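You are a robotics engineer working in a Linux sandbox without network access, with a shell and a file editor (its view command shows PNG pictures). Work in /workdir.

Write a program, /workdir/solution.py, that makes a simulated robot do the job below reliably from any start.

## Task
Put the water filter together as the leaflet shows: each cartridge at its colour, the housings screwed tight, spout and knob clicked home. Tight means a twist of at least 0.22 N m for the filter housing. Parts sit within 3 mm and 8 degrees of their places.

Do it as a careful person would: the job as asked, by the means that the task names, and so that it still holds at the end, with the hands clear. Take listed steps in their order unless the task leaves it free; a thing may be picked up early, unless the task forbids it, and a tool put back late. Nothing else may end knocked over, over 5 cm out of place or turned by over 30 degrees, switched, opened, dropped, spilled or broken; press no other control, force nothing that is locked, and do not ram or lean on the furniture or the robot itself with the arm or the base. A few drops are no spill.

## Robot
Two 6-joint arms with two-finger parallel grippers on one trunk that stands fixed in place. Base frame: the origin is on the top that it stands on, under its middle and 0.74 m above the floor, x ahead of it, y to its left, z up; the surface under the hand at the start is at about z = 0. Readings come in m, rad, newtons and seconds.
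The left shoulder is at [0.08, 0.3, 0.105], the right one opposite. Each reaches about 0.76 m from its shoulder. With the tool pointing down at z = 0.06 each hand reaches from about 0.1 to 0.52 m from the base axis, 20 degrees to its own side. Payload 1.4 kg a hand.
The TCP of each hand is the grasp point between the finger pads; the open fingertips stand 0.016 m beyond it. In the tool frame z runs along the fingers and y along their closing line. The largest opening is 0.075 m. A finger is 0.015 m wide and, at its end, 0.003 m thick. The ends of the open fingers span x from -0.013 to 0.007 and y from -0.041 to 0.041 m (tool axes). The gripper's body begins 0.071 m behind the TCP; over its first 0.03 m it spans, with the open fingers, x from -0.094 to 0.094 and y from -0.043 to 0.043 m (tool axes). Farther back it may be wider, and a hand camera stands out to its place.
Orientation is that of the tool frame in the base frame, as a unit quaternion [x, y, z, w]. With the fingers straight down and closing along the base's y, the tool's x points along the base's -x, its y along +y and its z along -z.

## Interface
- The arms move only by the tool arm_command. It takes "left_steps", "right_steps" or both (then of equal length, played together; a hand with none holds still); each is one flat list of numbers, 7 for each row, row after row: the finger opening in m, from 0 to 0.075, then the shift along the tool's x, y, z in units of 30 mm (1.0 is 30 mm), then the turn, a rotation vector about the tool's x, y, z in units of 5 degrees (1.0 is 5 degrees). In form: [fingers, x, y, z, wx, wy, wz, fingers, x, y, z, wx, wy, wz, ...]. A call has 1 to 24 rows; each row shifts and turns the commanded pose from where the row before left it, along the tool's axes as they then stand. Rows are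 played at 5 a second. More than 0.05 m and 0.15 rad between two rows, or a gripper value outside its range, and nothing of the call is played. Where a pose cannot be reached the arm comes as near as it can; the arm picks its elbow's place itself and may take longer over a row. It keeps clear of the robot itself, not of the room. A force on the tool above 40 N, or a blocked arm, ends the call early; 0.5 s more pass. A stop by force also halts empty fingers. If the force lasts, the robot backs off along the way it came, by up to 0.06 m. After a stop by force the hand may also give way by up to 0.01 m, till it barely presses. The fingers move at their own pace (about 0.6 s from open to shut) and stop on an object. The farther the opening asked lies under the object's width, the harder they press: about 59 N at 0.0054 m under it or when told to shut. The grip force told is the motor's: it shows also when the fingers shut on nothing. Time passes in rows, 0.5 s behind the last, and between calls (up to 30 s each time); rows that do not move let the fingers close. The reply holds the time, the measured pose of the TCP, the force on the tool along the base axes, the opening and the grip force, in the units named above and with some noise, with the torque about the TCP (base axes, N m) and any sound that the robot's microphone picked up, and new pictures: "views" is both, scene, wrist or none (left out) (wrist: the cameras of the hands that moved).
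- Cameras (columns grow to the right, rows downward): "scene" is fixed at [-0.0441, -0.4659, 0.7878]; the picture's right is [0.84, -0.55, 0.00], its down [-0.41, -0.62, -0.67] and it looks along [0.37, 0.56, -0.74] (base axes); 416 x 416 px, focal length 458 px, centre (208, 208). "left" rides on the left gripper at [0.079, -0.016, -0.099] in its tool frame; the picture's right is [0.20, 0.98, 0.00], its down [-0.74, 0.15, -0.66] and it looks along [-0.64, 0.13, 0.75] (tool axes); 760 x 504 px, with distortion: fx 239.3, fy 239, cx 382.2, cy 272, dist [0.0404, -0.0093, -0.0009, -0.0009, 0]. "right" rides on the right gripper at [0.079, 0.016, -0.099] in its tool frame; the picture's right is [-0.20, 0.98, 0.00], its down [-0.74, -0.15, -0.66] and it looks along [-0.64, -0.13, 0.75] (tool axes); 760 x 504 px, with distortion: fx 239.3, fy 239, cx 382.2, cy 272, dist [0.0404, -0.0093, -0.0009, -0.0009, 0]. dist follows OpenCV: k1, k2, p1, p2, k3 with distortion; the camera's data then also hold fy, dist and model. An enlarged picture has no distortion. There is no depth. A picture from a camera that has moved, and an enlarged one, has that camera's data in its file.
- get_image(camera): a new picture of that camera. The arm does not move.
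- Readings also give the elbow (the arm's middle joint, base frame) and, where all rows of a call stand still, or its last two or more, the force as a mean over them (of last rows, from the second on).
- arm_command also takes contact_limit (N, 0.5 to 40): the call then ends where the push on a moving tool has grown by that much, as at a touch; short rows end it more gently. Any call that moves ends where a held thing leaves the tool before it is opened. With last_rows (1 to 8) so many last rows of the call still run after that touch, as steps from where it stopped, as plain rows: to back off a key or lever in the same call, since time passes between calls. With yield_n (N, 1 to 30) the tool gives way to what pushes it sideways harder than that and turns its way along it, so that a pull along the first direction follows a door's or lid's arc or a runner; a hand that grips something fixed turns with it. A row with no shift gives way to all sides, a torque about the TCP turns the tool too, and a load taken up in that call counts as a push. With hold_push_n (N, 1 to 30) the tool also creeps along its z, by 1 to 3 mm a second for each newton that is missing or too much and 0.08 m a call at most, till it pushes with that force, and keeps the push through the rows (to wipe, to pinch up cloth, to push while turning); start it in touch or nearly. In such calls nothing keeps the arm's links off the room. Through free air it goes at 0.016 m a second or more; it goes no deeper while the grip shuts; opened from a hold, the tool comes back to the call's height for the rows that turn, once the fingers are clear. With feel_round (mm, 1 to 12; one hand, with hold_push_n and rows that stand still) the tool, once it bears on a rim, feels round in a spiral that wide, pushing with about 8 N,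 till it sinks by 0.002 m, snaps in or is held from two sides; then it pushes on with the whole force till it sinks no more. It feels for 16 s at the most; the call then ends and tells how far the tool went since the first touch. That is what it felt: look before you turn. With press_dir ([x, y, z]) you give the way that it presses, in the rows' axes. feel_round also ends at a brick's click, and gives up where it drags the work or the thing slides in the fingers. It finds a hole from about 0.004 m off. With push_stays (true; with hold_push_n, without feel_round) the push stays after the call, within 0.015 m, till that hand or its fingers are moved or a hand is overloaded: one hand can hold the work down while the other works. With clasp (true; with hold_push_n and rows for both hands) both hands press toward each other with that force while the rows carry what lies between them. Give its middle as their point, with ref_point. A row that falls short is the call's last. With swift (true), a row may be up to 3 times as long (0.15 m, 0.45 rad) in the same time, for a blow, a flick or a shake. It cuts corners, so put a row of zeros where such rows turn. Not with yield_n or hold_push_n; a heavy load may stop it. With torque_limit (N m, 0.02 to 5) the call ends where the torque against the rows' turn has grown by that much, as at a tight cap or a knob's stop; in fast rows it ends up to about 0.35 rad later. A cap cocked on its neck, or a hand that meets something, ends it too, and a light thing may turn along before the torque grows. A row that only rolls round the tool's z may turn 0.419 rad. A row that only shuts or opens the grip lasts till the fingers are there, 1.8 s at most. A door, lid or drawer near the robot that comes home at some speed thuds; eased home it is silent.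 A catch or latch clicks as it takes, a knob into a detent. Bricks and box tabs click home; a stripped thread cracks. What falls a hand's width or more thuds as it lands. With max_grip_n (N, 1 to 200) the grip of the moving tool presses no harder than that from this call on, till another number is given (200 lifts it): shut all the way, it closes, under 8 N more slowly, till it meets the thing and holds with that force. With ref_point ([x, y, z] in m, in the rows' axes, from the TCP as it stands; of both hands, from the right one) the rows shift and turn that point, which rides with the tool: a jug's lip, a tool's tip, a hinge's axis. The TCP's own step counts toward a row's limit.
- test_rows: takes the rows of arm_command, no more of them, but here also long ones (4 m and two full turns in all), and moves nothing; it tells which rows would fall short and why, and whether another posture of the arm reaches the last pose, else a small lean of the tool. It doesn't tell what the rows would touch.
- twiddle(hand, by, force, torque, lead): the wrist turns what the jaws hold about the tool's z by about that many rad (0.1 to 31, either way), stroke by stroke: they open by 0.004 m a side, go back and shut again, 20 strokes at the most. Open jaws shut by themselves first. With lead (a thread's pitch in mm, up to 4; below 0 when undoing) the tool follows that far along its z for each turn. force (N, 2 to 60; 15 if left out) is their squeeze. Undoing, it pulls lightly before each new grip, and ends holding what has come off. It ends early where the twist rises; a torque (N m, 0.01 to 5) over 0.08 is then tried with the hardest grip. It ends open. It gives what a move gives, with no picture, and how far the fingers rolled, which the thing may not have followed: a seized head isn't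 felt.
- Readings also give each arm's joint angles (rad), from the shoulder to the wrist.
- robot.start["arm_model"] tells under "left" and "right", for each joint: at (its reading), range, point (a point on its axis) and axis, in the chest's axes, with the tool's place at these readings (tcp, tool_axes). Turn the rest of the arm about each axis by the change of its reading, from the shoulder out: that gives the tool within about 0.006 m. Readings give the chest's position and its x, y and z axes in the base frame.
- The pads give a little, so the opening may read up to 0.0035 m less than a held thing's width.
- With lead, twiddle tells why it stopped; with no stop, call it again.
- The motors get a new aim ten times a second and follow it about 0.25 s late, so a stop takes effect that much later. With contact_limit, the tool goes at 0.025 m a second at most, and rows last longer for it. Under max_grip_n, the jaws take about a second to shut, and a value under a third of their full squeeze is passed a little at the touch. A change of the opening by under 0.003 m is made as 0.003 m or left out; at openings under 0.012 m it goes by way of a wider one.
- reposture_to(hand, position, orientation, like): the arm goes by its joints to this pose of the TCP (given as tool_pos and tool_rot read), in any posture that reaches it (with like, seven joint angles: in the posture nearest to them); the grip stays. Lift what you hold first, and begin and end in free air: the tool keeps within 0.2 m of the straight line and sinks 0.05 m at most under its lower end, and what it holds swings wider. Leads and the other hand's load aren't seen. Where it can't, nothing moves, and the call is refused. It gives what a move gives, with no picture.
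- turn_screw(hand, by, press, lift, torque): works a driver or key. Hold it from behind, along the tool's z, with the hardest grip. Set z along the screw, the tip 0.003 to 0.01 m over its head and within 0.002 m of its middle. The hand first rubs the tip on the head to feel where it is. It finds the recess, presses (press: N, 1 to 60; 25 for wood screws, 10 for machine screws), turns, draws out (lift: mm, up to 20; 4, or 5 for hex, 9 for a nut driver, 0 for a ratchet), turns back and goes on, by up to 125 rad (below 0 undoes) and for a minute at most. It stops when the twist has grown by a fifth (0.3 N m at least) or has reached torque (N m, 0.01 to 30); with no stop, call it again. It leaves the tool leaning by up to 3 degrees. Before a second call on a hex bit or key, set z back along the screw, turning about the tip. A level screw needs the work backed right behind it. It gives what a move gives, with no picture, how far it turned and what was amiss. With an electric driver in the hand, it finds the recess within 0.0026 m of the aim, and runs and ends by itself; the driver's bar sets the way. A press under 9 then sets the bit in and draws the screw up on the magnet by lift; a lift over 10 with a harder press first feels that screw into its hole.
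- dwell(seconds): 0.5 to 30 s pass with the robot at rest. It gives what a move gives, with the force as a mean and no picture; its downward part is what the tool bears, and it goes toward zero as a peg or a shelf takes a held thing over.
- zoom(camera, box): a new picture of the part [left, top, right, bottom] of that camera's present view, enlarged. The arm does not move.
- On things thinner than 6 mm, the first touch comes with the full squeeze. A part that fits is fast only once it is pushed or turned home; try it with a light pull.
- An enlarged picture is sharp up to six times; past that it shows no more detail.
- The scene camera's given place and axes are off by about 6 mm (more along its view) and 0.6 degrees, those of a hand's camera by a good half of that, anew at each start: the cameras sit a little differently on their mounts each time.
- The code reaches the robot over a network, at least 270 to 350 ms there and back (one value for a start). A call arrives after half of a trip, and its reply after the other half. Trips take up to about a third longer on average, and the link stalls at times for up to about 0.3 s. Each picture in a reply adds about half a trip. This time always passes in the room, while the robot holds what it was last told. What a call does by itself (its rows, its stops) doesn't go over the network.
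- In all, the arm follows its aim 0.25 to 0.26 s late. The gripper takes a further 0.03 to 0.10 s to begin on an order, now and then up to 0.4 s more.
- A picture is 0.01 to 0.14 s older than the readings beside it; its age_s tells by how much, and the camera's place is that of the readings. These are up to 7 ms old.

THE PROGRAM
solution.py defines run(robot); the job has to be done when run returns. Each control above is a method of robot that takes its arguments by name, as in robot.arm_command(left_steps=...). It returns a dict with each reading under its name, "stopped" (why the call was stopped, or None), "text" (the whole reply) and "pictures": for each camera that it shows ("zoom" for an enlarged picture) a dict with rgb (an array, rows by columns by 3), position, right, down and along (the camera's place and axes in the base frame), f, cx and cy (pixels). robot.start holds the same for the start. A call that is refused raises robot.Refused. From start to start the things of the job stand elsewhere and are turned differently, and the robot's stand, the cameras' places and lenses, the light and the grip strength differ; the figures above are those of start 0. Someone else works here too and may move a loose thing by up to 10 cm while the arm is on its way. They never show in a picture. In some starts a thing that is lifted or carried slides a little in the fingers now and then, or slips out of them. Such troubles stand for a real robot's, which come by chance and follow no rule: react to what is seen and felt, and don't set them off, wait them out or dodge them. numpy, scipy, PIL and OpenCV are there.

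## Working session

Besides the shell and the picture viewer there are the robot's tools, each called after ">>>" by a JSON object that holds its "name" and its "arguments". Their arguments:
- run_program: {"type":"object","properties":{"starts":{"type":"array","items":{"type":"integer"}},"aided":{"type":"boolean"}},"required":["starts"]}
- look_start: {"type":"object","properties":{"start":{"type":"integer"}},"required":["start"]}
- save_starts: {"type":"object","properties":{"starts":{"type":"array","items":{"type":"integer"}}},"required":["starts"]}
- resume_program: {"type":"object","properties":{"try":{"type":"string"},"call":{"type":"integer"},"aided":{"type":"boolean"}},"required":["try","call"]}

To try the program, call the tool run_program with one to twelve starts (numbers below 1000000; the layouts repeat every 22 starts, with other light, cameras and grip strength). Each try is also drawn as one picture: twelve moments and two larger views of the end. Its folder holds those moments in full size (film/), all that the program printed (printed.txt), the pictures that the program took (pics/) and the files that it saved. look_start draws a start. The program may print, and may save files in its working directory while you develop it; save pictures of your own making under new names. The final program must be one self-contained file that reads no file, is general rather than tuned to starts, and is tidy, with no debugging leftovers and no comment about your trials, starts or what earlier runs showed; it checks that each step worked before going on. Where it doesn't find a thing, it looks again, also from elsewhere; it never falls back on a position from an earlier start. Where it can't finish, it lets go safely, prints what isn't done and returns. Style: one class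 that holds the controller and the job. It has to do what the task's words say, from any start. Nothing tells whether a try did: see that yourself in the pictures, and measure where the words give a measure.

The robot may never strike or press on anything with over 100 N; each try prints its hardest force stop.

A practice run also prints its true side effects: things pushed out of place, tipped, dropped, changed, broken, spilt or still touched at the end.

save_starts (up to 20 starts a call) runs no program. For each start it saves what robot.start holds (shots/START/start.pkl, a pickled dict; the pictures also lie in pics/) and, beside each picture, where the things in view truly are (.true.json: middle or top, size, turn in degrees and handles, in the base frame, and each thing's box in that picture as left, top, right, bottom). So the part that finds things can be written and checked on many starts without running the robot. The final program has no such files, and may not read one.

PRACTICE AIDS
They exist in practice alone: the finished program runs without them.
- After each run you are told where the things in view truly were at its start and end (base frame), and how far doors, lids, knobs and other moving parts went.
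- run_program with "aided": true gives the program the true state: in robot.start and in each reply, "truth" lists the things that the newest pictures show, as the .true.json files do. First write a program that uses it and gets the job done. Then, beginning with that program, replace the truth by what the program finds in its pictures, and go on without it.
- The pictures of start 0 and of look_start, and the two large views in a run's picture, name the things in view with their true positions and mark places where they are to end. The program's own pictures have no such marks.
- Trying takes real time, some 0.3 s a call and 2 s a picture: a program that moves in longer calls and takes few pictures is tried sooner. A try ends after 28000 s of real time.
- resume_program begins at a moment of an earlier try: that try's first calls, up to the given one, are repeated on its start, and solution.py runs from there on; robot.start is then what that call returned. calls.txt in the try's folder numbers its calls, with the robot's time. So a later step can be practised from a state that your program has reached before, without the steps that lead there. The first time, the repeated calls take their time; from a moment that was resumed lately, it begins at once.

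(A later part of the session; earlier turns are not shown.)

```bash
cd /workdir/dev; cp -r src src_052; cp main.py /workdir/solution.py; cp main.py main_053.py; sed -n 700,1200p main.py
```

```text
        rows.append(circle(neck + (SPIGOT_TOP - BASE_TOP) * Z, 0.003, 8, -LIGHT))
    return np.vstack(rows)



# ---------------------------------------------------------------- finding parts

def colour_map(view):
    """For each pixel the index in COLOURS of what it looks like."""
    pixels = view.image[::4, ::4].reshape(-1, 3)
    white = pixels[np.argsort(pixels.sum(1))[int(0.78 * len(pixels)):int(0.96 * len(pixels))]].mean(0)
    logs = np.log(view.image / white + 0.05).astype(np.float32)
    redness, blueness, light = logs[..., 0] - logs[..., 1], logs[..., 2] - logs[..., 1], logs.mean(-1)
    window = np.ones((17, 17), np.uint8)
    around, ground = (cv2.morphologyEx(light, how, window) for how in (cv2.MORPH_CLOSE, cv2.MORPH_OPEN))
    colours = np.where(light < -0.95, COLOURS.index('dusky'), COLOURS.index('plain')).astype(np.uint8)
    colours[light > ground + 0.17] = COLOURS.index('chrome')
    colours[light < np.clip(around - 0.3, -1.4, -0.95)] = COLOURS.index('black')
    for name, (red, blue, least) in TINTS.items():
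        strength = red * redness + blue * blueness - 1.5 * np.maximum(abs(blue * redness - red * blueness) - 0.04, 0)
        colours[strength > least + 0.3 * (light < -1.5)] = COLOURS.index(name)
    return colours * view.free


def read_labels(views):
    """The colours of the three labels on the base."""
    points = LABELS[:, None] + np.linspace(-0.012, 0.012, 5)[:, None] * Y
    seen = np.hstack([sample(view.colours, project(view, points), cv2.INTER_NEAREST) for view in views])
    return max(permutations(CARTRIDGE_COLOURS),
               key=lambda order: sum(np.sum(row == COLOURS.index(colour)) for row, colour in zip(seen, order)))


def silhouette(view, solids):
    """The pixels that these solids cover."""
    covered = np.zeros_like(view.free)
    for solid in solids:
        rim = spokes(12) if solid.round else grid((-1, 1), (-1, 1), [0])
        points = apply(solid.pose, np.vstack([rim + z * Z for z in np.linspace(-1, 1, 5)]) * solid.half)
        pixels = project(view, points[(points - view.pose[:3, 3]) @ view.pose[:3, 2] > 0.01])
        if len(pixels) > 2:
            cv2.fillConvexPoly(covered, cv2.convexHull(np.rint(pixels).astype(np.int32)), 1)
    return cv2.dilate(covered, np.ones((3, 3), np.uint8)) > 0


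def likeness(view, colour, explained, screens):
    """1 where the view shows this colour, -1 where it shows bare room, about 0 where it tells nothing."""
    values = {'unseen': 0, 'plain': -1, 'chrome': -1, 'dusky': 0.2 if colour == 'black' else -1, colour: 1}
    like = np.float32([values.get(name, -0.2) for name in COLOURS])[view.colours]
    like[silhouette(view, view.solids + screens) & (like < 0)] = 0
    like[silhouette(view, explained + view.solids * (colour in ('black', 'chrome'))) & (like > 0)] = 0
    return like


def probe_points(kind, poses, eye):
    """The kind's probes as they lie, for this eye, on a part at each of these poses."""
    axis, to_eye = poses[:, :3, 2], eye - middle_of(kind, poses)
    across = poses[:, :3, 0] if kind is SPOUT else unit(np.cross(axis, to_eye))
    front = np.cross(across, axis)
    rim = front * np.where(dot(axis, to_eye) > 0, -1, 1)[:, None]
    return kind.probes[:, :4] @ np.stack([across, front, rim, axis], 1) + poses[:, None, :3, 3]


def match(kind, poses, views, likes, solids=None):
    """How many views' worth of evidence there is for a part at each pose, and how many could tell."""
    score, telling, weights = 0.0, 0.0, kind.probes[:, 4]
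    for view, like in zip(views, likes):
        points = probe_points(kind, poses, view.pose[:3, 3])
        values = sample(like, project(view, points))
        if solids is not None:
            values *= ~hidden(view.pose[:3, 3], points.reshape(-1, 3), solids).reshape(values.shape)
        if kind is CARTRIDGE:                               # seen end on, it shows only a white cap
            values *= abs(dot(poses[:, :3, 2], unit(view.pose[:3, 3] - middle_of(kind, poses))))[:, None] < 0.9
        score = score + np.where(weights > 0, values, np.maximum(values, 0)) @ weights
        telling = telling + abs(values) @ np.maximum(weights, 0)
    return score, telling


def floor_under(points):
    heights = np.zeros(points.shape[:-1])
    for slab in FLOORS:
        over = np.all(abs(points[..., :2] - slab.pose[:2, 3]) < slab.half[:2], -1)
        heights = np.where(over, slab.pose[2, 3] + slab.half[2], heights)
    return heights


def posed(kind, middles, axes):
    return frame(middles - kind.length / 2 * axes[..., 2], axes)


def middle_of(kind, pose):
    return pose[..., :3, 3] + kind.length / 2 * pose[..., :3, 2]


def table_spots(step):
    low, high = CLUTTER.pose[:3, 3] - CLUTTER.half, CLUTTER.pose[:3, 3] + CLUTTER.half
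    spots = grid(np.arange(low[0] + step / 2, high[0], step), np.arange(low[1] + step / 2, high[1], step), [0])
    spots[:, 2] = floor_under(spots)
    return spots[distance(spots, [LEAFLET]) > 0]


def likely_poses(kind, spots, views, likes):
    """Standing poses and lying poses at those of the spots where the views show the most of the part's colour."""
    standing, lying = np.eye(3)[None], turn(Z, WAYS[:12]) @ turn(Y, math.pi / 2)
    if kind is SPOUT:
        lying = np.vstack([turn(Z, np.arange(48) * math.tau / 48) @ turn(X, side * 1.615) for side in (1, -1)])
    postures = [(kind.length / 2, standing)] * (kind is not SPOUT) + [(kind.radius, lying)] * (kind is not SEAL)
    for height, axes in postures:
        points = (spots + height * Z)[:, None] + (0.025 * spokes(5) if kind is SEAL else ORIGIN[None])
        shown = sum(np.maximum(sample(like, project(view, points)), -0.5).mean(1) for view, like in zip(views, likes))
        best = np.argsort(-shown)[:min(400, len(spots) // 15)]
        yield posed(kind, (spots[best] + height * Z)[:, None], axes).reshape(-1, 4, 4)


def best_near(kind, pose, pivot, spread, views, likes, random):
    """The pose that matches the views best, within about this spread along and about the pivot's axes."""
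    def poses(steps):
        return pivot @ frame(steps[..., :3] * spread[:3], turn(steps[..., 3:] * spread[3:])) @ inverse(pivot) @ pose

    step, width = np.zeros(6), np.ones(6)
    for _ in range(5):
        steps = step + width * random.normal(size=(200, 6))
        best = steps[np.argsort(0.01 * norm(steps) ** 2 - match(kind, poses(steps), views, likes)[0])[:20]]
        step, width = best.mean(0), 0.8 * best.std(0) + 0.2 * width
    return poses(step)


def flipped(kind, pose):
    return pose @ frame(kind.length * Z, turn(X, math.pi))


def at_rest(kind, pose):
    """The pose made to stand or lie flat on what is under it, or None if it is far from doing so."""
    middle, axis = middle_of(kind, pose), pose[:3, 2]
    standing = np.sign(axis[2]) * Z, kind.length / 2, 0.09 if kind is SEAL else 0.3
    for ideal, height, slack in (standing, (unit(axis * [1, 1, 0]), kind.radius, 0.04)):
        place = middle * [1, 1, 0] + (floor_under(middle) + height) * Z
        if norm(ideal - axis) < slack and norm(place - middle) < 0.006 and kind is not SPOUT:
            return posed(kind, place, aligned(axis, ideal) @ pose[:3, :3])
    return None


def end_vote(part, view, solids):
    """Above 0 if the view bears out which end of the part is the open one: only the closed end looks smooth."""
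    kind, vote = part.kind, 0.0
    face = np.vstack([ring / 4 * spokes(4 * ring) for ring in (1, 2, 3, 4)])
    x, y = face[:, :2].T
    smooth = np.c_[x * 0 + 1, x, y, x * x, x * y, y * y]
    for end, way in ((0, -1), (kind.length, 1)):
        points = apply(part.pose, face * (kind.radius - 0.0075) + end * Z)
        to_eye = view.pose[:3, 3] - points.mean(0)
        facing = way * unit(to_eye) @ part.pose[:3, 2]
        pixels = facing * 1.7 * kind.radius * view.focal[0] / norm(to_eye)
        if 0.42 < facing < 0.88 and pixels > 14 and in_sight(view, points, solids).all():
            logs = np.log(sample(view.image, project(view, points)) + 10)
            rough = norm(np.std(logs - smooth @ np.linalg.lstsq(smooth, logs, rcond=None)[0], 0))
            vote -= way * np.clip(math.log(rough / 0.08) / 0.4, -1, 1) * min(pixels / 25, 1)
    return vote


# ---------------------------------------------------------------- grips

BACK_OFF = 0.05


def backed(tool, by=BACK_OFF):
    return tool @ frame(-by * Z)


def grips_on(part):
    """The tool's poses in the part's frame: a row for each grip, of the ways round the part that come to the same.

    A part that lies awkwardly may also be taken from its lower end's side and, at worst, with the very fingertips.
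    """
    kind, tools = part.kind, []
    tilts = [*kind.tilts, *range(105, 256, 15)] if part.awkward and kind in (HOUSING, KNOB) else kind.tilts
    ends = (0.007, kind.length - 0.007) if kind in (CARTRIDGE, HOUSING) else ()
    depths = [(kind.pinch, kind.heights), (max(kind.pinch, 0.011), kind.heights + ends)]
    for pinch, heights in depths[:max(part.awkward, 1)]:
        height, aside, tilt = grid(heights, kind.asides, np.radians(tilts)).T
        tools.append(frame(np.c_[0 * aside, aside, height], tool_axes(0, tilt)) @ frame((-0.001, 0, -pinch)))
    grips = frame(ORIGIN, turn(Z, WAYS)) @ np.vstack(tools)[:, None]
    grips = grips[:, ::2].reshape(-1, 1, 4, 4) if kind is SPOUT else grips
    if kind is SEAL:
        return grips
    balls = hand_balls(1, kind.width + 0.016)
    gaps = [distance(apply(backed(grips[:, 0], by), balls[:, :3]), kind.solids) - balls[:, 3] for by in (0, 0.02, 0.04)]
    return grips[np.min(gaps, (0, 2)) > 0.004]


def seating_quality(kind, grips):
    """How well a part is seen, guided and pushed onto its seat with these grips."""
    tilt = np.degrees(np.arctan2(-grips[..., 2, 0], -grips[..., 2, 2]))
    if kind is KNOB or kind is SEAL:
        return np.interp(tilt, (-90, -45, -15, 0, 20, 45, 90), (0.02, 0.2, 0.8, 1, 1, 0.5, 0.02))
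    return np.interp(tilt, (-90, -45, -15, 0, 15, 40, 60, 90), (0.02, 0.15, 0.3, 0.75, 1, 1, 0.55, 0.05))


def lift_off(kind, pose):
    """How far straight up a part at this pose has to go to be free."""
    return kind.stops[0] + 0.01 if floor_under(pose[:3, 3]) > 0.04 and pose[2, 2] > 0.9 else 0.03


def near(pose, seat, off, lean=0.12):
    """Whether a part's lower end and its axis are within so much (m, rad) of the seat's."""
    return pose is not None and norm(pose[:3, 3] - seat[:3, 3]) < off and norm(pose[:3, 2] - seat[:3, 2]) < lean

# ---------------------------------------------------------------- the job

def tool_steps(q):
    """The tool's shift and turn from each of these joint angles to the next, in its own axes."""
    tools = links(q)[:, 6]
    steps = inverse(tools[:-1]) @ tools[1:]
    return np.c_[steps[:, :3, 3], Rotation.from_matrix(steps[:, :3, :3]).as_rotvec()]


def between(a, b, speed=1.0):
    """Readings for the rows of a joint move from a to b, eased at both ends."""
    steps = tool_steps(np.linspace(a, b, 9))
    count = int(8 * max(norm(steps[:, :3]).max() / 0.032, norm(steps[:, 3:]).max() / 0.09) / speed) + 1
    paces = np.r_[0.4, np.ones(count), 0.4] if count > 1 else np.ones(2)
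    return a + np.cumsum(paces / paces.sum())[:, None] * (b - a)


def effort(a, b):
    return norm((a - b) * [1.2, 1.2, 1, 0.6, 0.5, 0.35])


class FilterAssembly:
    """Calibrates the arms on the filter base, finds the parts and fits them in the leaflet's order."""

    def __init__(self, robot):
        self.robot = robot
        self.random = np.random.default_rng(0)
        self.arms = [new_arm('left'), new_arm('right')]
        self.steps = leaflet_steps(CARTRIDGE_COLOURS)
        self.parts = [Record(kind=step.kind, colour=step.colour, pose=None, last_place=None, vote=0, fast=False,
                             turned=None, attempts=0, awkward=0) for step in self.steps[::-1]]
        self.last_goal = None
        self.clicked = False
        self.station = np.eye(4)
        self.scene_pose = None
        self.reply = None
        self.note(robot.start)
        for arm in self.arms:
            self.forget_aim(arm)

    # ------------------------------------------------------------ moving

    def note(self, reply):
        self.reply = reply
        self.clicked |= 'snap' in str(reply.get('heard'))
        for arm in self.arms:
            told = frame(reply[f'{arm.name}_tool_pos'], Rotation.from_quat(reply[f'{arm.name}_tool_rot']).as_matrix())
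            arm.q = joint_angles(inverse(arm.told_foot) @ told)[0]
            arm.width = reply[f'{arm.name}_opening']
            self.follow_hand(arm)

    @staticmethod
    def follow_hand(arm):
        if arm.held is not None:
            arm.held.pose = tool_pose(arm) @ arm.in_hand

    @staticmethod
    def forget_aim(arm):
        arm.aim, arm.slack = arm.q.copy(), np.array([-FRICTION, FRICTION])

    def send(self, arm, aims, **options):
        """Takes the commanded pose through those of these joint angles. Tells whether all rows ran."""
        aims = np.vstack([arm.aim, aims])
        while len(long := np.flatnonzero(np.any(norm(tool_steps(aims).reshape(-1, 2, 3)) > (0.045, 0.14), 1))):
            aims = np.insert(aims, long + 1, (aims[long] + aims[long + 1]) / 2, 0)
        rows = np.insert(tool_steps(aims) / np.repeat((0.03, math.radians(5)), 3), 0, arm.opening, 1)
        for batch in np.array_split(rows, math.ceil(len(rows) / 24)):
            self.note(self.robot.arm_command(views='none', **{f'{arm.name}_steps': batch.ravel().tolist()}, **options))
            if self.reply['stopped'] or 'out of reach' in self.reply['text']:
                for halted in self.arms if self.reply['stopped'] else [arm]:
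                    self.forget_aim(halted)
                self.note(self.robot.dwell(seconds=1))
                self.check_hold(arm)
                return False
        arm.aim = aims[-1]
        self.check_hold(arm)
        return True

    def check_hold(self, arm):
        part = arm.held
        if part is not None and arm.width < 0.7 * part.kind.width:
            arm.held = None
            self.lose(part)
            raise RuntimeError(f'the {part.kind.name} slipped out of the fingers')

    def play(self, arm, path, touching=False):
        """Moves through these readings, aiming ahead of them by the friction of each joint.

        Moves that touch nothing also teach how large that friction is. If such a move ends far off,
        the commanded pose lay elsewhere than was reckoned: it is reckoned anew and the rest is made up.
        """
        lag, way, aims = np.clip(arm.aim - arm.q, *arm.slack), arm.way, [arm.aim]
        start = arm.q
        for step, q in zip(np.diff(np.vstack([start, path]), axis=0), path):
            lag, way = np.clip(lag + 10 * step, *arm.slack), np.clip(way + step / BACKLASH, -1, 1)
            aims.append(q + lag)
        ran = self.send(arm, np.array(aims[1:] + aims[-1:]))
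        off = np.max(norm(tool_steps(np.array([arm.q, path[-1]])).reshape(2, 3)) / (0.01, 0.05)) if ran else math.inf
        arm.way = way if off < 2 and len(path) > 3 else np.clip(arm.way + (arm.q - start) / BACKLASH, -1, 1)
        if ran and not touching and off > 1 and norm(self.reply[f'{arm.name}_force']) < 9:
            self.forget_aim(arm)
            arm.aim += np.clip(lag, *arm.slack)
            return self.play(arm, between(arm.q, path[-1], 0.3), touching=True)
        if not touching and off < 1:
            for side, sign in enumerate((-1, 1)):
                slid = (lag == arm.slack[side]) & (sign * (arm.q - start) > 0.0015)
                change = 0.3 * slid * (np.clip(arm.aim - arm.q, -4 * FRICTION, 4 * FRICTION) - lag)
                arm.slack[side] += change
                arm.slack[1 - side] += change / 2
            drift = 0.15 * arm.slack.mean(0) * (arm.held is None)
            arm.aim, arm.slack = arm.aim - drift, np.sort(arm.slack - drift, axis=0)
        return off < 2

    def straight(self, arm, goal, step=0.008, touching=False):
        """Moves the tool along a straight line."""
        start = tool_pose(arm)
        whole = step_between(start, goal)
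        count = int(max(norm(whole[:3]) / step, norm(whole[3:]) / 0.06)) + 1
        tools = nudged(start, whole * np.linspace(0, 1, count + 1)[1:, None])
        path, room = readings_for(arm, tools)
        for _ in range(3):
            path, room = readings_for(arm, tools, np.clip(arm.way + (path - arm.q) / BACKLASH, -1, 1))
        if room.min() < -0.1:
            raise RuntimeError('out of reach')
        return self.play(arm, np.clip(path, LOWEST + 0.015, HIGHEST - 0.015), touching)

    def settle(self, arm, goal, within=0.0009, point=ORIGIN):
        """Corrects the tool's pose till this point of the tool frame is where it belongs."""
        for _ in range(5):
            if norm(apply(tool_pose(arm), point[None]) - apply(goal, point[None]))[0] < within:
                break
            self.straight(arm, goal)

    def grip(self, arm, opening, force=200, rows=2):
        arm.opening = float(np.clip(opening, 0, WIDEST))
        self.send(arm, np.tile(arm.aim, (rows, 1)), max_grip_n=force)
        return arm.width

    # ------------------------------------------------------------ finding a way

    def robot_feet(self, grown=0.0):
        """The feet of the arms and of the camera stand. The arms refuse to come near them, hence the growth."""
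        feet = [rod(a.foot[:3, 3], a.foot[:3, 3] + 0.16 * Z, 0.05 + grown) for a in self.arms]
        plates = [box(a.foot[:3, 3] - 0.01 * X, np.add((0.038, 0.105, 0.008), np.multiply(grown, (1, 1, 5))))
                  for a in self.arms]
        return feet + plates + placed(inverse(self.station), [rod(ORIGIN, 0.12 * Z, 0.055)])

    def part_solids(self, apart=None):
        return [solid for part in self.parts if part.pose is not None and part is not apart
                for solid in placed(part.pose, part.kind.solids)]

    def obstacles(self, arm, apart, other_at):
        """All that the arm has to keep off, but for one part, with the other arm at these readings."""
        unplaced = [post(HOLDER - 0.02 * Y, 0.165, 0.05)] * any(part.kind is SPOUT for part in self.lost())
        return [TABLE, BOARD, BASE, LEAFLET] + WALLS + FITTINGS + self.robot_feet(0.011) + self.part_solids(apart) \
            + unplaced + arm_solids(self.other(arm), other_at)

    def other(self, arm):
        return self.arms[arm is self.arms[0]]

    @staticmethod
    def clearance(arm, q, solids, balls):
        frames = true_links(arm, q)
        points = apply(frames[..., 6, :, :], balls[:, :3])
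        hand = (distance(points, solids, 0.065) - balls[:, 3]).min(-1)
        in_upper_arm = apply(inverse(frames[..., 1, :, :]), points)
        own = (distance(in_upper_arm, [rod(ORIGIN, 0.28 * Z, 0.055)]) - balls[:, 3]).min(-1)
        return np.minimum.reduce([hand, own, distance(link_balls(frames), solids).min(-1) - 0.048])

    @staticmethod
    def carried_balls(arm):
        balls = hand_balls(arm.side, max(arm.opening, arm.width))
        if arm.held is None:
            return balls
        skin = arm.held.kind.skin
        return np.vstack([balls, np.c_[apply(arm.in_hand, skin[:, :3]), skin[:, 3]]])

    def route(self, arm, goal, room, climb):
        """Readings to pass on the way to the goal, keeping this much room where its ends allow.

        Since things may have been moved, it also rises over all of them, at least as steeply as the climb.
        """
        balls, ends = self.carried_balls(arm), np.array([arm.q, goal])
        slopes = (self.obstacles(arm, arm.held, self.other(arm).q), 0.1), ([CLUTTER], climb)
        groups = [(solids, slope, self.clearance(arm, ends, solids, balls)) for solids, slope in slopes if slope]
        tips = tool_pose(arm, ends)[:, :3, 3]

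        def advance(a, b):
            """The stretch from a toward b that is free, and whether it gets there."""
            q = np.linspace(a, b, 3 + int(effort(a, b) / 0.03))
            away = norm(tool_pose(arm, q)[:, None, :3, 3] - tips)
            free = np.ones(len(q), bool)
            for solids, slope, gaps in groups:
                free &= self.clearance(arm, q, solids, balls) > np.minimum(room, (gaps - 0.002 + slope * away).min(1))
            return (q, True) if free[1:].all() else (q[:max(np.argmin(free[1:]), 1)], False)

        def shortened(stops):
            for _ in range(40):
                way = np.vstack([np.linspace(a, b, 4, endpoint=False) for a, b in zip(stops, stops[1:])] + [goal])
                i, k = np.sort(self.random.choice(len(way), 2, replace=False))
                i, k = (i // 4 * 4, (k + 3) // 4 * 4) if self.random.random() < 0.7 else (i, k)
                shorter = stops[:(i + 3) // 4] + [way[i], way[k]] + stops[k // 4 + 1:]
                costs = [sum(effort(a, b) + 0.2 for a, b in zip(s, s[1:])) for s in (shorter, stops)]
                if costs[0] < costs[1] - 0.01 and advance(way[i], way[k])[1]:
                    stops = shorter
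            return stops

        if advance(*ends)[1]:
            return [goal]
        trees = [[[end]] for end in ends]
        for attempt in range(250):
            spread = self.random.uniform(0.1, 0.7) * (self.random.normal(size=6) * 0.7 - [0, 0.5, 0.2, 0, 0, 0])
            target = arm.q + self.random.uniform(-0.1, 1.1) * (goal - arm.q) + spread
            target = np.clip(target, LOWEST + 0.08, HIGHEST - 0.08)
            if readings_for(arm, tool_pose(arm, target))[1] < 0.04:
                continue
            for tree in trees[::1 if attempt % 2 else -1]:
                branch = min(tree, key=lambda stops: effort(stops[-1], target))
                stretch, there = advance(branch[-1], target)
                target = stretch[-1]
                tree.append(branch + [target] * (len(stretch) > 1))
            if there:
                return shortened(trees[0][-1] + trees[1][-1][-2::-1])[1:]
        return None

    def travel(self, arm, goal):
        self.last_goal = arm, goal
        demands = [(0.02, 0.5), (0.02, 0.1), (0.01, 0.1)] + [(0.01, 0)] * (not self.lost())
        stops = next(filter(None, (self.route(arm, goal, *demand) for demand in demands)), None)
        if stops is None:
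            raise RuntimeError('no free way')
        speed = 1.0 if arm.held is None else 0.7
        if not self.play(arm, np.vstack([between(a, b, speed) for a, b in zip([arm.q] + stops, stops)])):
            raise RuntimeError('stopped on the way')

    def rest(self, arm):
        """Readings with the hand raised and swung as far aside as there is room."""
        q = np.array([(swing * arm.side, -0.4, -0.3, 1.3, 0, 0) for swing in (0.7, 0.5, 0.3, 0.1, -0.1)])
        room = distance(tool_pose(arm, q)[:, :3, 3], WALLS, 0.2)
        return q[np.argmax(room)]

    def park(self, arm):
        if effort(arm.q, self.rest(arm)) > 0.1:
            self.travel(arm, self.rest(arm))

    # ------------------------------------------------------------ looking

    def fit_camera(self, view, doubt, reaches):
        """Corrects the view's pose by the edges of the base and the board."""
        solids = self.part_solids()

        def evidence(pose, reach):
            view.pose = pose
            edges = station_edges(pose[:3, 3], reach > 7)
            on_base = edges[:, 2] > 0.0101
            seen = in_sight(view, edges[:, :3], solids) & (on_base | ~hidden(pose[:3, 3], edges[:, :3], [BASE]))
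            return [(view, edges[seen])]

        prior = view.pose
        span = 3 * math.sqrt(np.diag(doubt)[3:].max()) + 3 * math.sqrt(np.diag(doubt)[:3].max())
        start = prior
        for width, step in ((3, 0.02), (1.5, 0.007)):
            if span > 4 * step:
                angles = np.arange(-min(span, 0.15), min(span, 0.15) + 1e-6, step)
                moves = start @ frame(ORIGIN, turn(grid(angles, angles, angles))) @ inverse(start)
                edges = evidence(start, 8)[0][1][::2]
                start = inverse(best_move(view, edges, moves, width)) @ start if len(edges) else start
                span = 0.029
        fit = fit_pose(start, prior, doubt, evidence, reaches, -1)
        fit.sound = fit.good >= (40 if reaches[0] > 7 else 15) and fit.share > 0.5
        view.pose = fit.pose if fit.sound else prior
        return fit

    def hand_view(self, arm):
        view = new_view(self.robot.get_image(camera=arm.name)['pictures'][arm.name])
        told = inverse(arm.told_foot) @ view.pose
        if len(arm.told_mounts) < 20:
            arm.told_mounts.append(step_between(arm.told_mount, inverse(links(arm.q)[6]) @ told))
        view.q = joint_angles(told @ inverse(nudged(arm.told_mount, np.median(arm.told_mounts, 0))))[0]
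        view.way, view.solids = arm.way, arm_solids(self.other(arm)) + arm_solids(arm)[:1] + self.robot_feet()
        view.pose = arm.mount
        mask_hand(view, arm.width)
        return view

    def look(self, arm):
        """A picture of the arm's camera. Where it shows the base, it improves the arm's calibration."""
        view = self.hand_view(arm)
        view.pose, by_error, by_joint = camera_model(arm, view.q, view.way)
        doubt = by_error @ arm.doubt @ by_error.T + 2 * model_scatter(by_joint)
        reaches = (12, 12, 8, 5, 3, 2, 2) if len(arm.sightings) < 5 else (7, 5, 3, 2, 2)
        view.fit = fit = self.fit_camera(view, doubt, reaches)
        if fit.sound:
            arm.sightings.append(Record(q=view.q, way=view.way, pose=view.pose, weight=fit.weight, pull=fit.pull))
            calibrate(arm)
        view.pose, view.tool = camera_model(arm, view.q, view.way, True)[0], true_links(arm, view.q, view.way)[6]
```

```bash
cd /workdir/dev; sed -n 1200,1640p main.py
```

```text
        view.pose, view.tool = camera_model(arm, view.q, view.way, True)[0], true_links(arm, view.q, view.way)[6]
        view.colours = colour_map(view)
        self.follow_hand(arm)
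        return view

    def look_scene(self):
        view = new_view(self.robot.get_image(camera='scene')['pictures']['scene'])
        view.pose = view.pose if self.scene_pose is None else self.scene_pose
        view.solids = arm_solids(self.arms[0]) + arm_solids(self.arms[1]) + self.robot_feet()
        view.colours = colour_map(view)
        return view

    def find_station(self):
        """Finds the filter base in the scene picture; from then on places count from it."""
        view = self.look_scene()
        told = view.pose
        edges = station_edges(told[:3, 3] - 0.3 * X)[::4]
        spots = grid(np.arange(0.12, 0.5, 0.006), np.arange(-0.3, 0.36, 0.006), [0], np.arange(-0.3, 0.31, 0.05))
        station = best_move(view, edges, frame(spots[:, :3], turn(Z, spots[:, 3])), 2.5)
        view.pose, view.solids = inverse(station) @ told, placed(inverse(station), view.solids)
        doubt = np.diag([0.015] * 3 + [0.008, 0.008, 0.02]) ** 2
        view.pose = self.fit_camera(view, doubt, (8, 6, 4, 3)).pose
        slide = best_move(view, station_edges(view.pose[:3, 3]), frame(np.arange(-0.2, 0.2, 0.002)[:, None] * Y), 1.5)
        view.pose, view.solids = inverse(slide) @ view.pose, placed(inverse(slide), view.solids)
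        fit = self.fit_camera(view, doubt / 4, (5, 4, 3, 2, 2))
        if not fit.sound:
            return False
        level = told @ inverse(view.pose)
        self.station = frame(level[:3, 3] * [1, 1, 0], turn(Z, math.atan2(level[1, 0], level[0, 0])))
        self.scene_pose = view.pose
        for arm in self.arms:
            arm.foot = inverse(self.station) @ arm.told_foot
        return True

    def vantages(self, arm, target, nearest, farthest):
        """Free readings from which the hand's camera sees the target at such a distance, and the camera's poses."""
        q = self.random.uniform((-1.45, -1.0, -1.1, -0.2, -0.9, -1.5), (1.45, 0.9, 0.9, 1.42, 0.9, 1.5), (30000, 6))
        cameras = true_foot(arm) @ links(q)[:, 6] @ arm.mount
        seen = apply(inverse(cameras), target[None])[:, 0]
        x, y = (seen[:, :2] / np.maximum(seen[:, 2:], 1e-6)).T
        q = q[(abs(x) < 0.6) & (y > -0.8) & (y < -0.3) & (norm(seen) > nearest) & (norm(seen) < farthest)
              & (cameras[:, 2, 3] < 0.42)][:900]
        q = q[readings_for(arm, tool_pose(arm, q))[1] > 0.1]
        solids = self.obstacles(arm, arm.held, self.rest(self.other(arm))) + [CLUTTER] * bool(self.lost())
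        q = q[self.clearance(arm, q, solids, self.carried_balls(arm)) > 0.025][:250]
        return q, tool_pose(arm, q) @ arm.mount

    def calibrate_arm(self, arm):
        """Looks at the base from postures that tell the most about the arm. Gives the views."""
        arm.sightings, arm.errors, arm.doubt = [], ERROR_MEAN, np.diag(ERROR_SPREAD ** 2)
        marks = grid((-0.05, 0.05), np.linspace(-0.165, 0.165, 5), [BASE_TOP])
        q, cameras = self.vantages(arm, BASE.pose[:3, 3] + 0.03 * arm.side * Y, 0.22, 0.48)
        local = apply(inverse(cameras), marks)
        x, y = (local[..., i] / np.maximum(local[..., 2], 1e-3) for i in (0, 1))
        worth = np.mean(((abs(x) < 1.3) & (y > -1.0) & (y < -0.2)) * np.minimum(1, 0.3 / norm(local)), 1)
        views, left = [], list(range(len(q)))
        while left and len(arm.sightings) < 7 and len(views) < 14:
            gains = []
            for i in left:
                by_error = camera_model(arm, q[i], np.sign(q[i] - arm.q))[1] / np.repeat((0.001, 0.003), 3)[:, None]
                news = np.linalg.slogdet(np.eye(6) + by_error @ arm.doubt @ by_error.T)[1]
                gains.append((news if arm.sightings else 0) + 8 * worth[i] - 0.5 * effort(arm.q, q[i]))
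            self.travel(arm, q[left.pop(int(np.argmax(gains)))])
            views.append(self.look(arm))
            if len(views) == 1:
                arm.mount = fit_mount(arm, views).pose
                calibrate(arm)
        mount = fit_mount(arm, views)
        if len(arm.sightings) < 5 or mount.share < 0.7:
            raise RuntimeError(f'the {arm.name} camera could not be calibrated')
        arm.mount = mount.pose
        calibrate(arm)
        views = [view for view in views if view.fit.sound]
        for view, seen in zip(views, arm.sightings):
            view.pose = seen.pose
        return views

    def open_up(self):
        """Finds the base and raises the arms. If they hid the base, it is sought again."""
        found = self.find_station()
        for arm in self.arms:
            self.play(arm, between(arm.q, arm.q + [0, -0.3, 0, -0.1, 0, 0], 0.7))
            self.play(arm, between(arm.q, self.rest(arm) * [found, 1, 1, 1, 1, 1]))
        if not (found or self.find_station()):
            raise RuntimeError('the filter base is not in sight')

    def prepare(self):
        """Calibrates both arms, reads the labels and finds the parts."""
        views = []
        for arm in self.arms:
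            self.park(self.other(arm))
            views += self.calibrate_arm(arm)
        self.park(self.arms[1])
        self.steps = leaflet_steps(read_labels(views))
        self.locate_lost(views + [self.look_scene()])


    # ------------------------------------------------------------ finding the parts

    def lost(self):
        return [part for part in self.parts if part.pose is None]

    def covered(self, part):
        return distance(middle_of(part.kind, part.pose), self.part_solids(part)) < -0.01

    def likes(self, part, views, screens=()):
        """Where the views show the part's colour, but for where other things explain that or screens may hide it."""
        explained = [solid for other in self.parts if part.colour in (other.colour, 'chrome') and other is not part
                     and other.pose is not None for solid in placed(other.pose, other.kind.solids)]
        explained += {'black': RAILS, 'chrome': RAILS + [BASE, LEAFLET]}.get(part.colour, [])
        return [likeness(view, part.colour, explained, list(screens)) for view in views]

    def hiding(self, part):
        """What may hide this part. A housing's clear wall and a seal's hole hide nothing worth the name."""
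        return [BASE] + FITTINGS[:6:2] * (part.kind is SEAL) \
            + [solid for other in self.parts if other.pose is not None and other is not part and other.kind is not SEAL
               and not (part.kind is HOUSING and norm(other.pose[:2, 3] - part.pose[:2, 3]) < 0.01)
               for solid in placed(other.pose, other.kind.solids)]

    def edges_seen(self, part, pose, views):
        """The part's edges in each view. From as near as a held part is seen, shading outweighs its colour."""
        solids, held = self.hiding(part), any(arm.held is part for arm in self.arms)
        edges = [moved(pose, part_edges(part, apply(inverse(pose), view.pose[None, :3, 3])[0])) for view in views]
        for rows in edges if held else ():
            rows[:, 9:] = ANY
        return [(view, rows[in_sight(view, rows[:, :3], solids)]) for view, rows in zip(views, edges)]

    def measure(self, part, views, pivot, spread, tries=0):
        """Fits the part to the views; its pose may be off by about the spread along and about the pivot's axes."""
        kind, axes, spread = part.kind, pivot[:3, :3], np.array(spread)
        root = np.block([[axes, np.cross(axes.T, part.pose[:3, 3] - pivot[:3, 3]).T], [0 * axes, axes]]) * spread
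        starts = [part.pose, *nudged(part.pose, self.random.normal(size=(tries, 6)) @ root.T)]
        by_colour = kind is not SPOUT or middle_of(kind, part.pose)[2] < 0.03      # chrome stands out only on the board
        if by_colour:
            likes = self.likes(part, views)
            starts.append(best_near(kind, part.pose, pivot, spread, views, likes, self.random))
        fits = [fit_pose(start, part.pose, root @ root.T, lambda pose, _: self.edges_seen(part, pose, views),
                         (8, 5, 3, 2, 2)[tries == 0:]) for start in starts]
        fit = max(fits, key=lambda fit: fit.support)
        fit.score, fit.telling = len(views) * (2 * fit.share - 0.6), len(views) * 0.6
        if by_colour:
            fit.score, fit.telling = np.ravel(match(kind, fit.pose[None], views, likes, self.hiding(part)))
        fit.sound = fit.good >= 10 and fit.share > 0.35 and fit.score >= (1.25 - 2 * fit.share) * fit.telling
        return fit

    def best_heading(self, part, place, views):
        """The spout standing at this place, turned so that it explains the most edges."""
        def explained(pose):
            traces = [trace(view, edges, 2) for view, edges in self.edges_seen(part, pose, views) if len(edges)]
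            return sum(np.sum(found & (abs(off) < 1.5)) for off, _, found in traces)

        return max(frame(place, turn(Z, WAYS) @ turn(Y, 0.06)), key=explained)

    def guesses(self, part, views):
        """The most likely poses of a lost part: standing and lying, beside the base and on it, and on a seat."""
        kind, others = part.kind, self.part_solids(part)
        spots = table_spots(0.003 if kind in (SEAL, SPOUT) else kind.radius / 4)
        high, groups = spots[:, 2] > RAIL_TOP + 0.01, []
        for area, screens in ((spots[~high], others + [BASE]), (spots[high], others)):
            likes = self.likes(part, views, screens)
            for poses in likely_poses(kind, area, views, likes):
                free = distance(middle_of(kind, poses), others + [BASE]) > 0.4 * min(kind.radius, kind.length)
                groups.append((poses[free], likes))
        seats = np.array([step.seat if kind is HOUSING else step.home for step in self.steps if step.kind is kind])
        groups += [(seats, likes)] * (kind is not SPOUT) + [(np.vstack(seats[:, None] @ ASKEW), likes)] * (kind is SEAL)
        best = [poses[np.argmax(match(kind, poses, views, likes)[0])] for poses, likes in groups if len(poses)]
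        return best + [self.best_heading(part, place, views) for place in (HOLDER, SOCKET) if kind is SPOUT]

    def locate_lost(self, views):
        """Seeks the lost parts in these views."""
        for part in self.lost():
            kind, fits = part.kind, []
            spread = [min(kind.radius / 5, 0.003 + kind.length / 40)] * 3 + [0.12] * 3
            for part.pose in self.guesses(part, views):
                outline, solids = apply(part.pose, kind.skin[:, :3]), self.hiding(part)
                seeing = [view for view in views if in_sight(view, outline, solids).any()] or views[-1:]
                fit = self.measure(part, seeing, frame(middle_of(kind, part.pose)), spread)
                resting = at_rest(kind, fit.pose)
                fit.worth = fit.score * (0.5 + fit.share) * (1 if resting is None else 1.2)
                fit.pose = fit.pose if resting is None else resting
                fits.append(fit)
            best = max(fits, key=lambda fit: fit.worth)
            part.last_place = middle_of(kind, best.pose) if best.sound and best.score > 0.4 else part.last_place
            part.pose = best.pose if best.sound and best.score > 1.1 else None
            part.vote = float(kind is KNOB and best.pose[2, 2] > 0.9)
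            if part.pose is not None:
                self.tell_ends(part, views)

    def tell_ends(self, part, views):
        """Turns the part's frame so that its open end is the lower one, as far as the views tell."""
        if part.kind is HOUSING or part.kind is KNOB:
            part.vote += sum(end_vote(part, view, self.hiding(part)) for view in views)
            if part.vote < 0:
                part.pose, part.vote = flipped(part.kind, part.pose), -part.vote
        else:
            part.vote = math.inf

    def lose(self, part):
        part.last_place, part.pose = middle_of(part.kind, part.pose) * [1, 1, 0] + 0.03 * Z, None
        for step in self.steps:
            step.part = None if step.part is part else step.part

    def look_at(self, target, earlier, liking=lambda directions: 0):
        """A clear view of the target from a free hand, from another direction than the earlier views."""
        solids = [s for s in self.part_solids() + self.robot_feet() + [BASE] if distance(target, [s]) > 0.005]
        known, choices = [unit(view.pose[:3, 3] - target) for view in earlier], []
        for arm in self.arms:
            other, (q, cameras) = self.other(arm), self.vantages(arm, target, 0.18, 0.4)
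            directions = unit(cameras[:, :3, 3] - target)
            news = np.min([norm(directions - direction) for direction in known] + [np.full(len(q), 0.7)], 0)
            trouble = 0.15 * (effort(q, arm.q) + effort(other.q, self.rest(other))) + 9 * (arm.held is not None)
            blocked = hidden(target, cameras[:, :3, 3], solids)
            merits = news + liking(directions) + 0.5 * directions[:, 2] - blocked - trouble
            choices += [(merit, arm, goal) for merit, goal in zip(merits, q)]
        if not choices:
            return self.look_scene()
        _, arm, goal = max(choices, key=lambda choice: choice[0])
        self.park(self.other(arm))
        self.travel(arm, goal)
        return self.look(arm)

    def search(self, wanted):
        """Looks for lost parts where they were last or seem to be and, for the wanted kind, ever farther from there."""
        views, targets = [self.look_scene()], [ORIGIN]
        self.check_places(views[0])
        solids = [BASE] + self.part_solids()
        spots = table_spots(0.04) + 0.012 * Z
        spots = spots[distance(spots, self.robot_feet() + solids) > 0.01]
        last = next((part.last_place for part in self.lost() if part.kind is wanted and part.last_place is not None),
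                    ORIGIN)
        seen = np.zeros(len(spots))
        while self.lost() and len(views) < 24:
            hints = [part.last_place for part in self.lost()
                     if part.last_place is not None and np.sum(norm(targets - part.last_place) < 0.06) < 3]
            if not hints and (seen.min() >= 2 or all(part.kind is not wanted for part in self.lost())):
                break
            targets.append(hints[0] if hints else spots[np.argmin(seen + 4 * norm(spots - last) + 9 * (seen >= 2))])
            views.append(self.look_at(targets[-1], views))
            seen += in_sight(views[-1], spots, solids) * (norm(spots - views[-1].pose[:3, 3]) < 0.55)
            seen += norm(spots - targets[-1]) < 0.07
            self.locate_lost(views)
        for part in self.lost():
            part.last_place = None

    def make_sure_of_ends(self, part):
        views = []
        while part.vote < 0.9 and len(views) < 3:
            middle, axis = middle_of(part.kind, part.pose), part.pose[:3, 2]
            views.append(self.look_at(middle, views, lambda directions: -4 * abs(abs(directions @ axis) - 0.78)))
            self.confirm(part, views[-1])
            self.tell_ends(part, views[-1:])

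    def check_places(self, view):
        """Counts as lost the tall parts that the view fails to show at their places. Tells whether all are there."""
        about = grid(*[(0, -0.007, 0.007)] * 3)
        missing = []
        for part in self.parts:
            if part.kind in (CARTRIDGE, HOUSING) and part.pose is not None and not part.fast and not self.covered(part):
                likes = self.likes(part, [view])
                score, telling = match(part.kind, shifted(part.pose, about), [view], likes, self.hiding(part))
                missing += [part] * bool(np.all((telling > 0.4) & (score < -0.4 * telling)))
        for part in missing:
            self.lose(part)
        return not missing

    def confirm(self, part, view):
        """Measures a resting part anew."""
        if not self.check_places(view):
            raise RuntimeError('something has been moved')
        if part.kind is SPOUT and part.pose[2, 2] > 0.9:
            fit = self.measure(part, [view], frame(part.pose[:3, 3]), [0.001, 0.001, 0.002, 0.03, 0.03, 0.02], 16)
        else:
            turning = 0.1 if abs(part.pose[2, 2]) < 0.7 else 0.001
            lean = 0.05 if at_rest(part.kind, part.pose) is None else 0.015
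            spread = [0.005, 0.005, 0.0025, lean, lean, turning]
            fit = self.measure(part, [view], frame(middle_of(part.kind, part.pose)), spread)
        self.believe(part, fit)

    def believe(self, part, fit):
        if not fit.sound:
            self.lose(part)
            raise RuntimeError(f'the {part.kind.name} is not where it was')
        part.pose = fit.pose

    # ------------------------------------------------------------ planning a carry

    def handling(self, arm, part, pose, grips):
        """How well the arm can take or leave the part at this pose with each grip: from 0 to 1."""
        kind, tools = part.kind, pose @ grips
        poses = np.stack([shifted(tools, share * lift_off(kind, pose) * Z) for share in (0, 0.35, 1)]
                         + [backed(tools, by) for by in (0.018, BACK_OFF)], -3)
        return self.merit(arm, part, poses, kind.width + 0.016)

    def merit(self, arm, part, poses, opening):
        """How well the tool gets through each row of poses, by room to move, clearance and ease of the wrist.

        Postures like those in which the present step has had a setback count less.
        """
        needs_must = arm.held is part or part.awkward > 0
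        q, room = readings_for(arm, poses)
        room = np.minimum(room, 1.7 + needs_must - abs(q[..., 0])).min(-1)
        merit, able = np.zeros(room.shape), room > (0.02 if needs_must else 0.05)
        if able.any():
            solids = self.obstacles(arm, part, self.rest(self.other(arm)))
            gap = self.clearance(arm, q[able], solids, hand_balls(arm.side, opening)).min(-1)
            gap += 0.0035 * (part.kind is SEAL)             # so thin that the fingertips may touch what it lies on
            strain = np.mean(q[able][..., 4] ** 2 + 0.3 * q[able][..., 5] ** 2, -1)
            fair = (0.4 + 0.6 * np.minimum(room[able] / 0.2, 1)) * (0.5 + 0.5 * np.minimum(gap / 0.01, 1))
            for failed in arm.failed_at:
                fair *= np.clip(effort(q[able], failed).min(-1) / 0.6, 0.15, 1)
            makeshift = np.interp(gap, (-0.005, 0.0012), (0, 0.005)) * needs_must
            merit[able] = np.where(gap > 0.0012, 1, makeshift) * fair / (1 + 0.15 * strain)
        return merit

    def free_spots(self, reach, count):
        """Level spots with this much room round them: some that both arms reach well, some for each arm."""
        spots = grid(np.arange(-0.24, 0.22, 0.012), np.arange(-0.45, 0.45, 0.012), [0])
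        floors = floor_under(spots[:, None] + (reach + 0.006) * spokes(8))
        spots[:, 2] = floors[:, 0]
        room = distance(spots + 0.012 * Z, [BASE, LEAFLET] + FITTINGS + self.robot_feet() + self.part_solids()) - reach
        usable = (np.ptp(floors, axis=1) == 0) & (room > 0.02)
        spots, room = spots[usable], np.minimum(room[usable], 0.06)
        awkward = [abs(norm(spots - arm.foot[:3, 3]) - 0.3) for arm in self.arms]
        chosen = []
        for cost in [np.max(awkward, 0)] * (2 * count) + awkward * count:
            crowded = sum(norm(spots - spot) < 0.05 for spot in chosen)
            chosen += [spots[np.argmin(crowded + 0.4 * cost - room + 0.03 * norm(spots))]] if len(spots) else []
        return chosen

    def places(self, part, seat, grips, thoroughness):
        """Where the part can be left: its seat, then spots to stand it on, then to lay it on.

        Each has its merits for both arms and all grips, and the value of the best way on to the seat.
        The spout cannot stand; it may go into its socket pointing aside.
        """
        kind, poses = part.kind, [seat]
        if thoroughness > 0 and kind is SPOUT:
            poses += [seat @ frame(ORIGIN, turn(Z, side * angle)) for angle in (0.5, 1, 1.5) for side in (1, -1)]
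        elif thoroughness > 0:
            poses += [frame(spot) for spot in self.free_spots(kind.radius, 2)]
        if thoroughness > 1 and kind is not SPOUT and kind is not SEAL:
            poses += [posed(kind, spot + kind.radius * Z, turn(Z, k * math.pi / 2) @ turn(Y, math.pi / 2))
                      for spot in self.free_spots(kind.length / 2, 1) for k in range(4)]
        final = np.array([near(pose, seat, 1e-6) for pose in poses])
        merits = np.array([[self.handling(arm, part, pose, grips).max(-1) for arm in self.arms] for pose in poses])
        merits[final] *= seating_quality(kind, grips[:, 0])
        carries = np.max(merits[:, None] * merits[None], (2, 3))
        values = final * np.exp(-norm(np.array(poses)[:, :3, 0] - seat[:3, 0]))
        for _ in range(3):
            values = np.where(final, values, 0.7 * np.max(carries * values, 1))
        return [Record(pose=pose, final=f, merits=m, value=v) for pose, f, m, v in zip(poses, final, merits, values)]

    def plan(self, part, seat):
        """The arm and the grip to take the part with, and the places to choose from then. None if there is no way."""
        kind, grips, resting = part.kind, grips_on(part), at_rest(part.kind, part.pose)
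        part.pose = part.pose if resting is None else resting
        axis = part.pose[:3, 2]
        if kind is not SPOUT and abs(axis[2]) < 0.95:
            level = unit(np.cross(Z, axis))
            part.pose = frame(part.pose[:3, 3], np.c_[np.cross(level, axis), level, axis])
        ends = [part.pose] + [flipped(kind, part.pose)] * (kind is CARTRIDGE or kind is SEAL)
        takes = np.array([[self.handling(arm, part, pose, grips) for arm in self.arms] for pose in ends])
        lever = norm(np.cross(grips[:, 0, :3, 3] - kind.length / 2 * Z, part.pose[2, :3]))
        takes *= 1 - 3 * lever[:, None] * (kind is not SEAL)
        for thoroughness, enough in enumerate((0.3, 0.04, 0.004 * (part.awkward < 2)) if takes.any() else ()):
            places = self.places(part, seat, grips, thoroughness)
            values = takes * np.max([place.merits * place.value for place in places], 0)[..., None]
            if values.max() > enough:
                end, arm, grip, way = np.unravel_index(values.argmax(), values.shape)
                part.pose = ends[end]
                return self.arms[arm], grips[grip, way], places
        return None

    def choose_place(self, arm, places):
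        """The best of these places for the part as it is held now, turned as suits the arm; or None."""
        kind, best, most = arm.held.kind, None, 0
        turns = frame(ORIGIN, turn(Z, WAYS[:1] if kind is SPOUT else WAYS))
        for place in places:
            values = self.handling(arm, arm.held, place.pose, turns @ inverse(arm.in_hand)) * (place.value + 1e-6)
            values *= seating_quality(kind, inverse(arm.in_hand)) if place.final else 1
            if values.max() > most:
                best, most = Record(pose=place.pose @ turns[values.argmax()], final=place.final), values.max()
        return best

    # ------------------------------------------------------------ handling

    def slip_round(self, arm, part, tool, back):
        """Advances the open fingers to this pose from so far behind it."""
        arm.way_out = backed(tool, back)
        self.settle(arm, arm.way_out, 0.004)
        self.straight(arm, backed(tool, 0.022))
        self.straight(arm, tool, 0.005, touching=True)
        off = (inverse(tool) @ tool_pose(arm))[:3, 3]
        if off[2] < -0.006 or norm(off) > 0.009:
            raise RuntimeError(f'the fingers met something on their way to the {part.kind.name}')

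    def grasp(self, arm, part, grip):
        """Grips the part after a close look at it. Tells whether it still lay as planned."""
        kind, planned = part.kind, part.pose @ grip
        self.park(self.other(arm))
        arm.opening = kind.width + 0.016
        self.travel(arm, readings_for(arm, backed(planned))[0])
        self.confirm(part, self.look(arm))
        if norm(step_between(planned, part.pose @ grip) * ([1] * 3 + [0.06] * 3)) > 0.008:
            return False
        self.slip_round(arm, part, part.pose @ grip, BACK_OFF)
        self.settle(arm, part.pose @ grip)
        if abs(self.grip(arm, 0, kind.squeeze, 6) - kind.width) > 0.003:
            raise RuntimeError(f'the fingers missed the {kind.name}')
        tool = tool_pose(arm)
        arm.held, arm.in_hand = part, inverse(tool) @ part.pose
        arm.in_hand[1, 3] -= (arm.in_hand @ grip)[1, 3]
        arm.way_out = shifted(tool, lift_off(kind, part.pose) * Z)
        return True

    def inspect(self, arm, needed=True):
        """Measures how the part sits between the fingers: as before, slid down, or slid and turned in any way."""
        view, part, fits = self.look(arm), arm.held, []
        part.pose, across = view.tool @ arm.in_hand, view.tool[:3, 1]
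        up = unit(Z - across * across[2])
        pivot = frame(view.tool[:3, 3], np.c_[np.cross(across, up), across, up])
        for aside, down, turned, tries, rarity in ((0.001, 0.001, 0.03, 0, 0), (0.001, 0.007, 0.04, 8, 8),
                                                   (0.006, 0.006, 0.18, 16, 14), (0.012, 0.012, 0.4, 60, 24)):
            if rarity < 20 or max(fit.share for fit in fits) < 0.6:
                aside, down = np.maximum((aside, down), 0.004 * (part.kind is KNOB))    # too small to range well
                rolled = turned * (part.kind is SEAL and rarity > 20)
                spread = [aside, 0.0007, down, 0.02 + rolled, turned, 0.02 + turned * (part.kind is SPOUT)]
                fits.append(self.measure(part, [view], pivot, spread, tries))
                fits[-1].support -= rarity
        best = max(fits, key=lambda fit: fit.support)
        if best.share > 0.53:
            arm.in_hand = inverse(view.tool) @ best.pose
        elif needed:
            raise RuntimeError(f'cannot make out how the {part.kind.name} sits in the fingers')
        self.follow_hand(arm)

    def withdraw(self, arm):
        way_out, arm.way_out = arm.way_out, None
        if way_out is not None:
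            self.straight(arm, way_out, 0.006)
```

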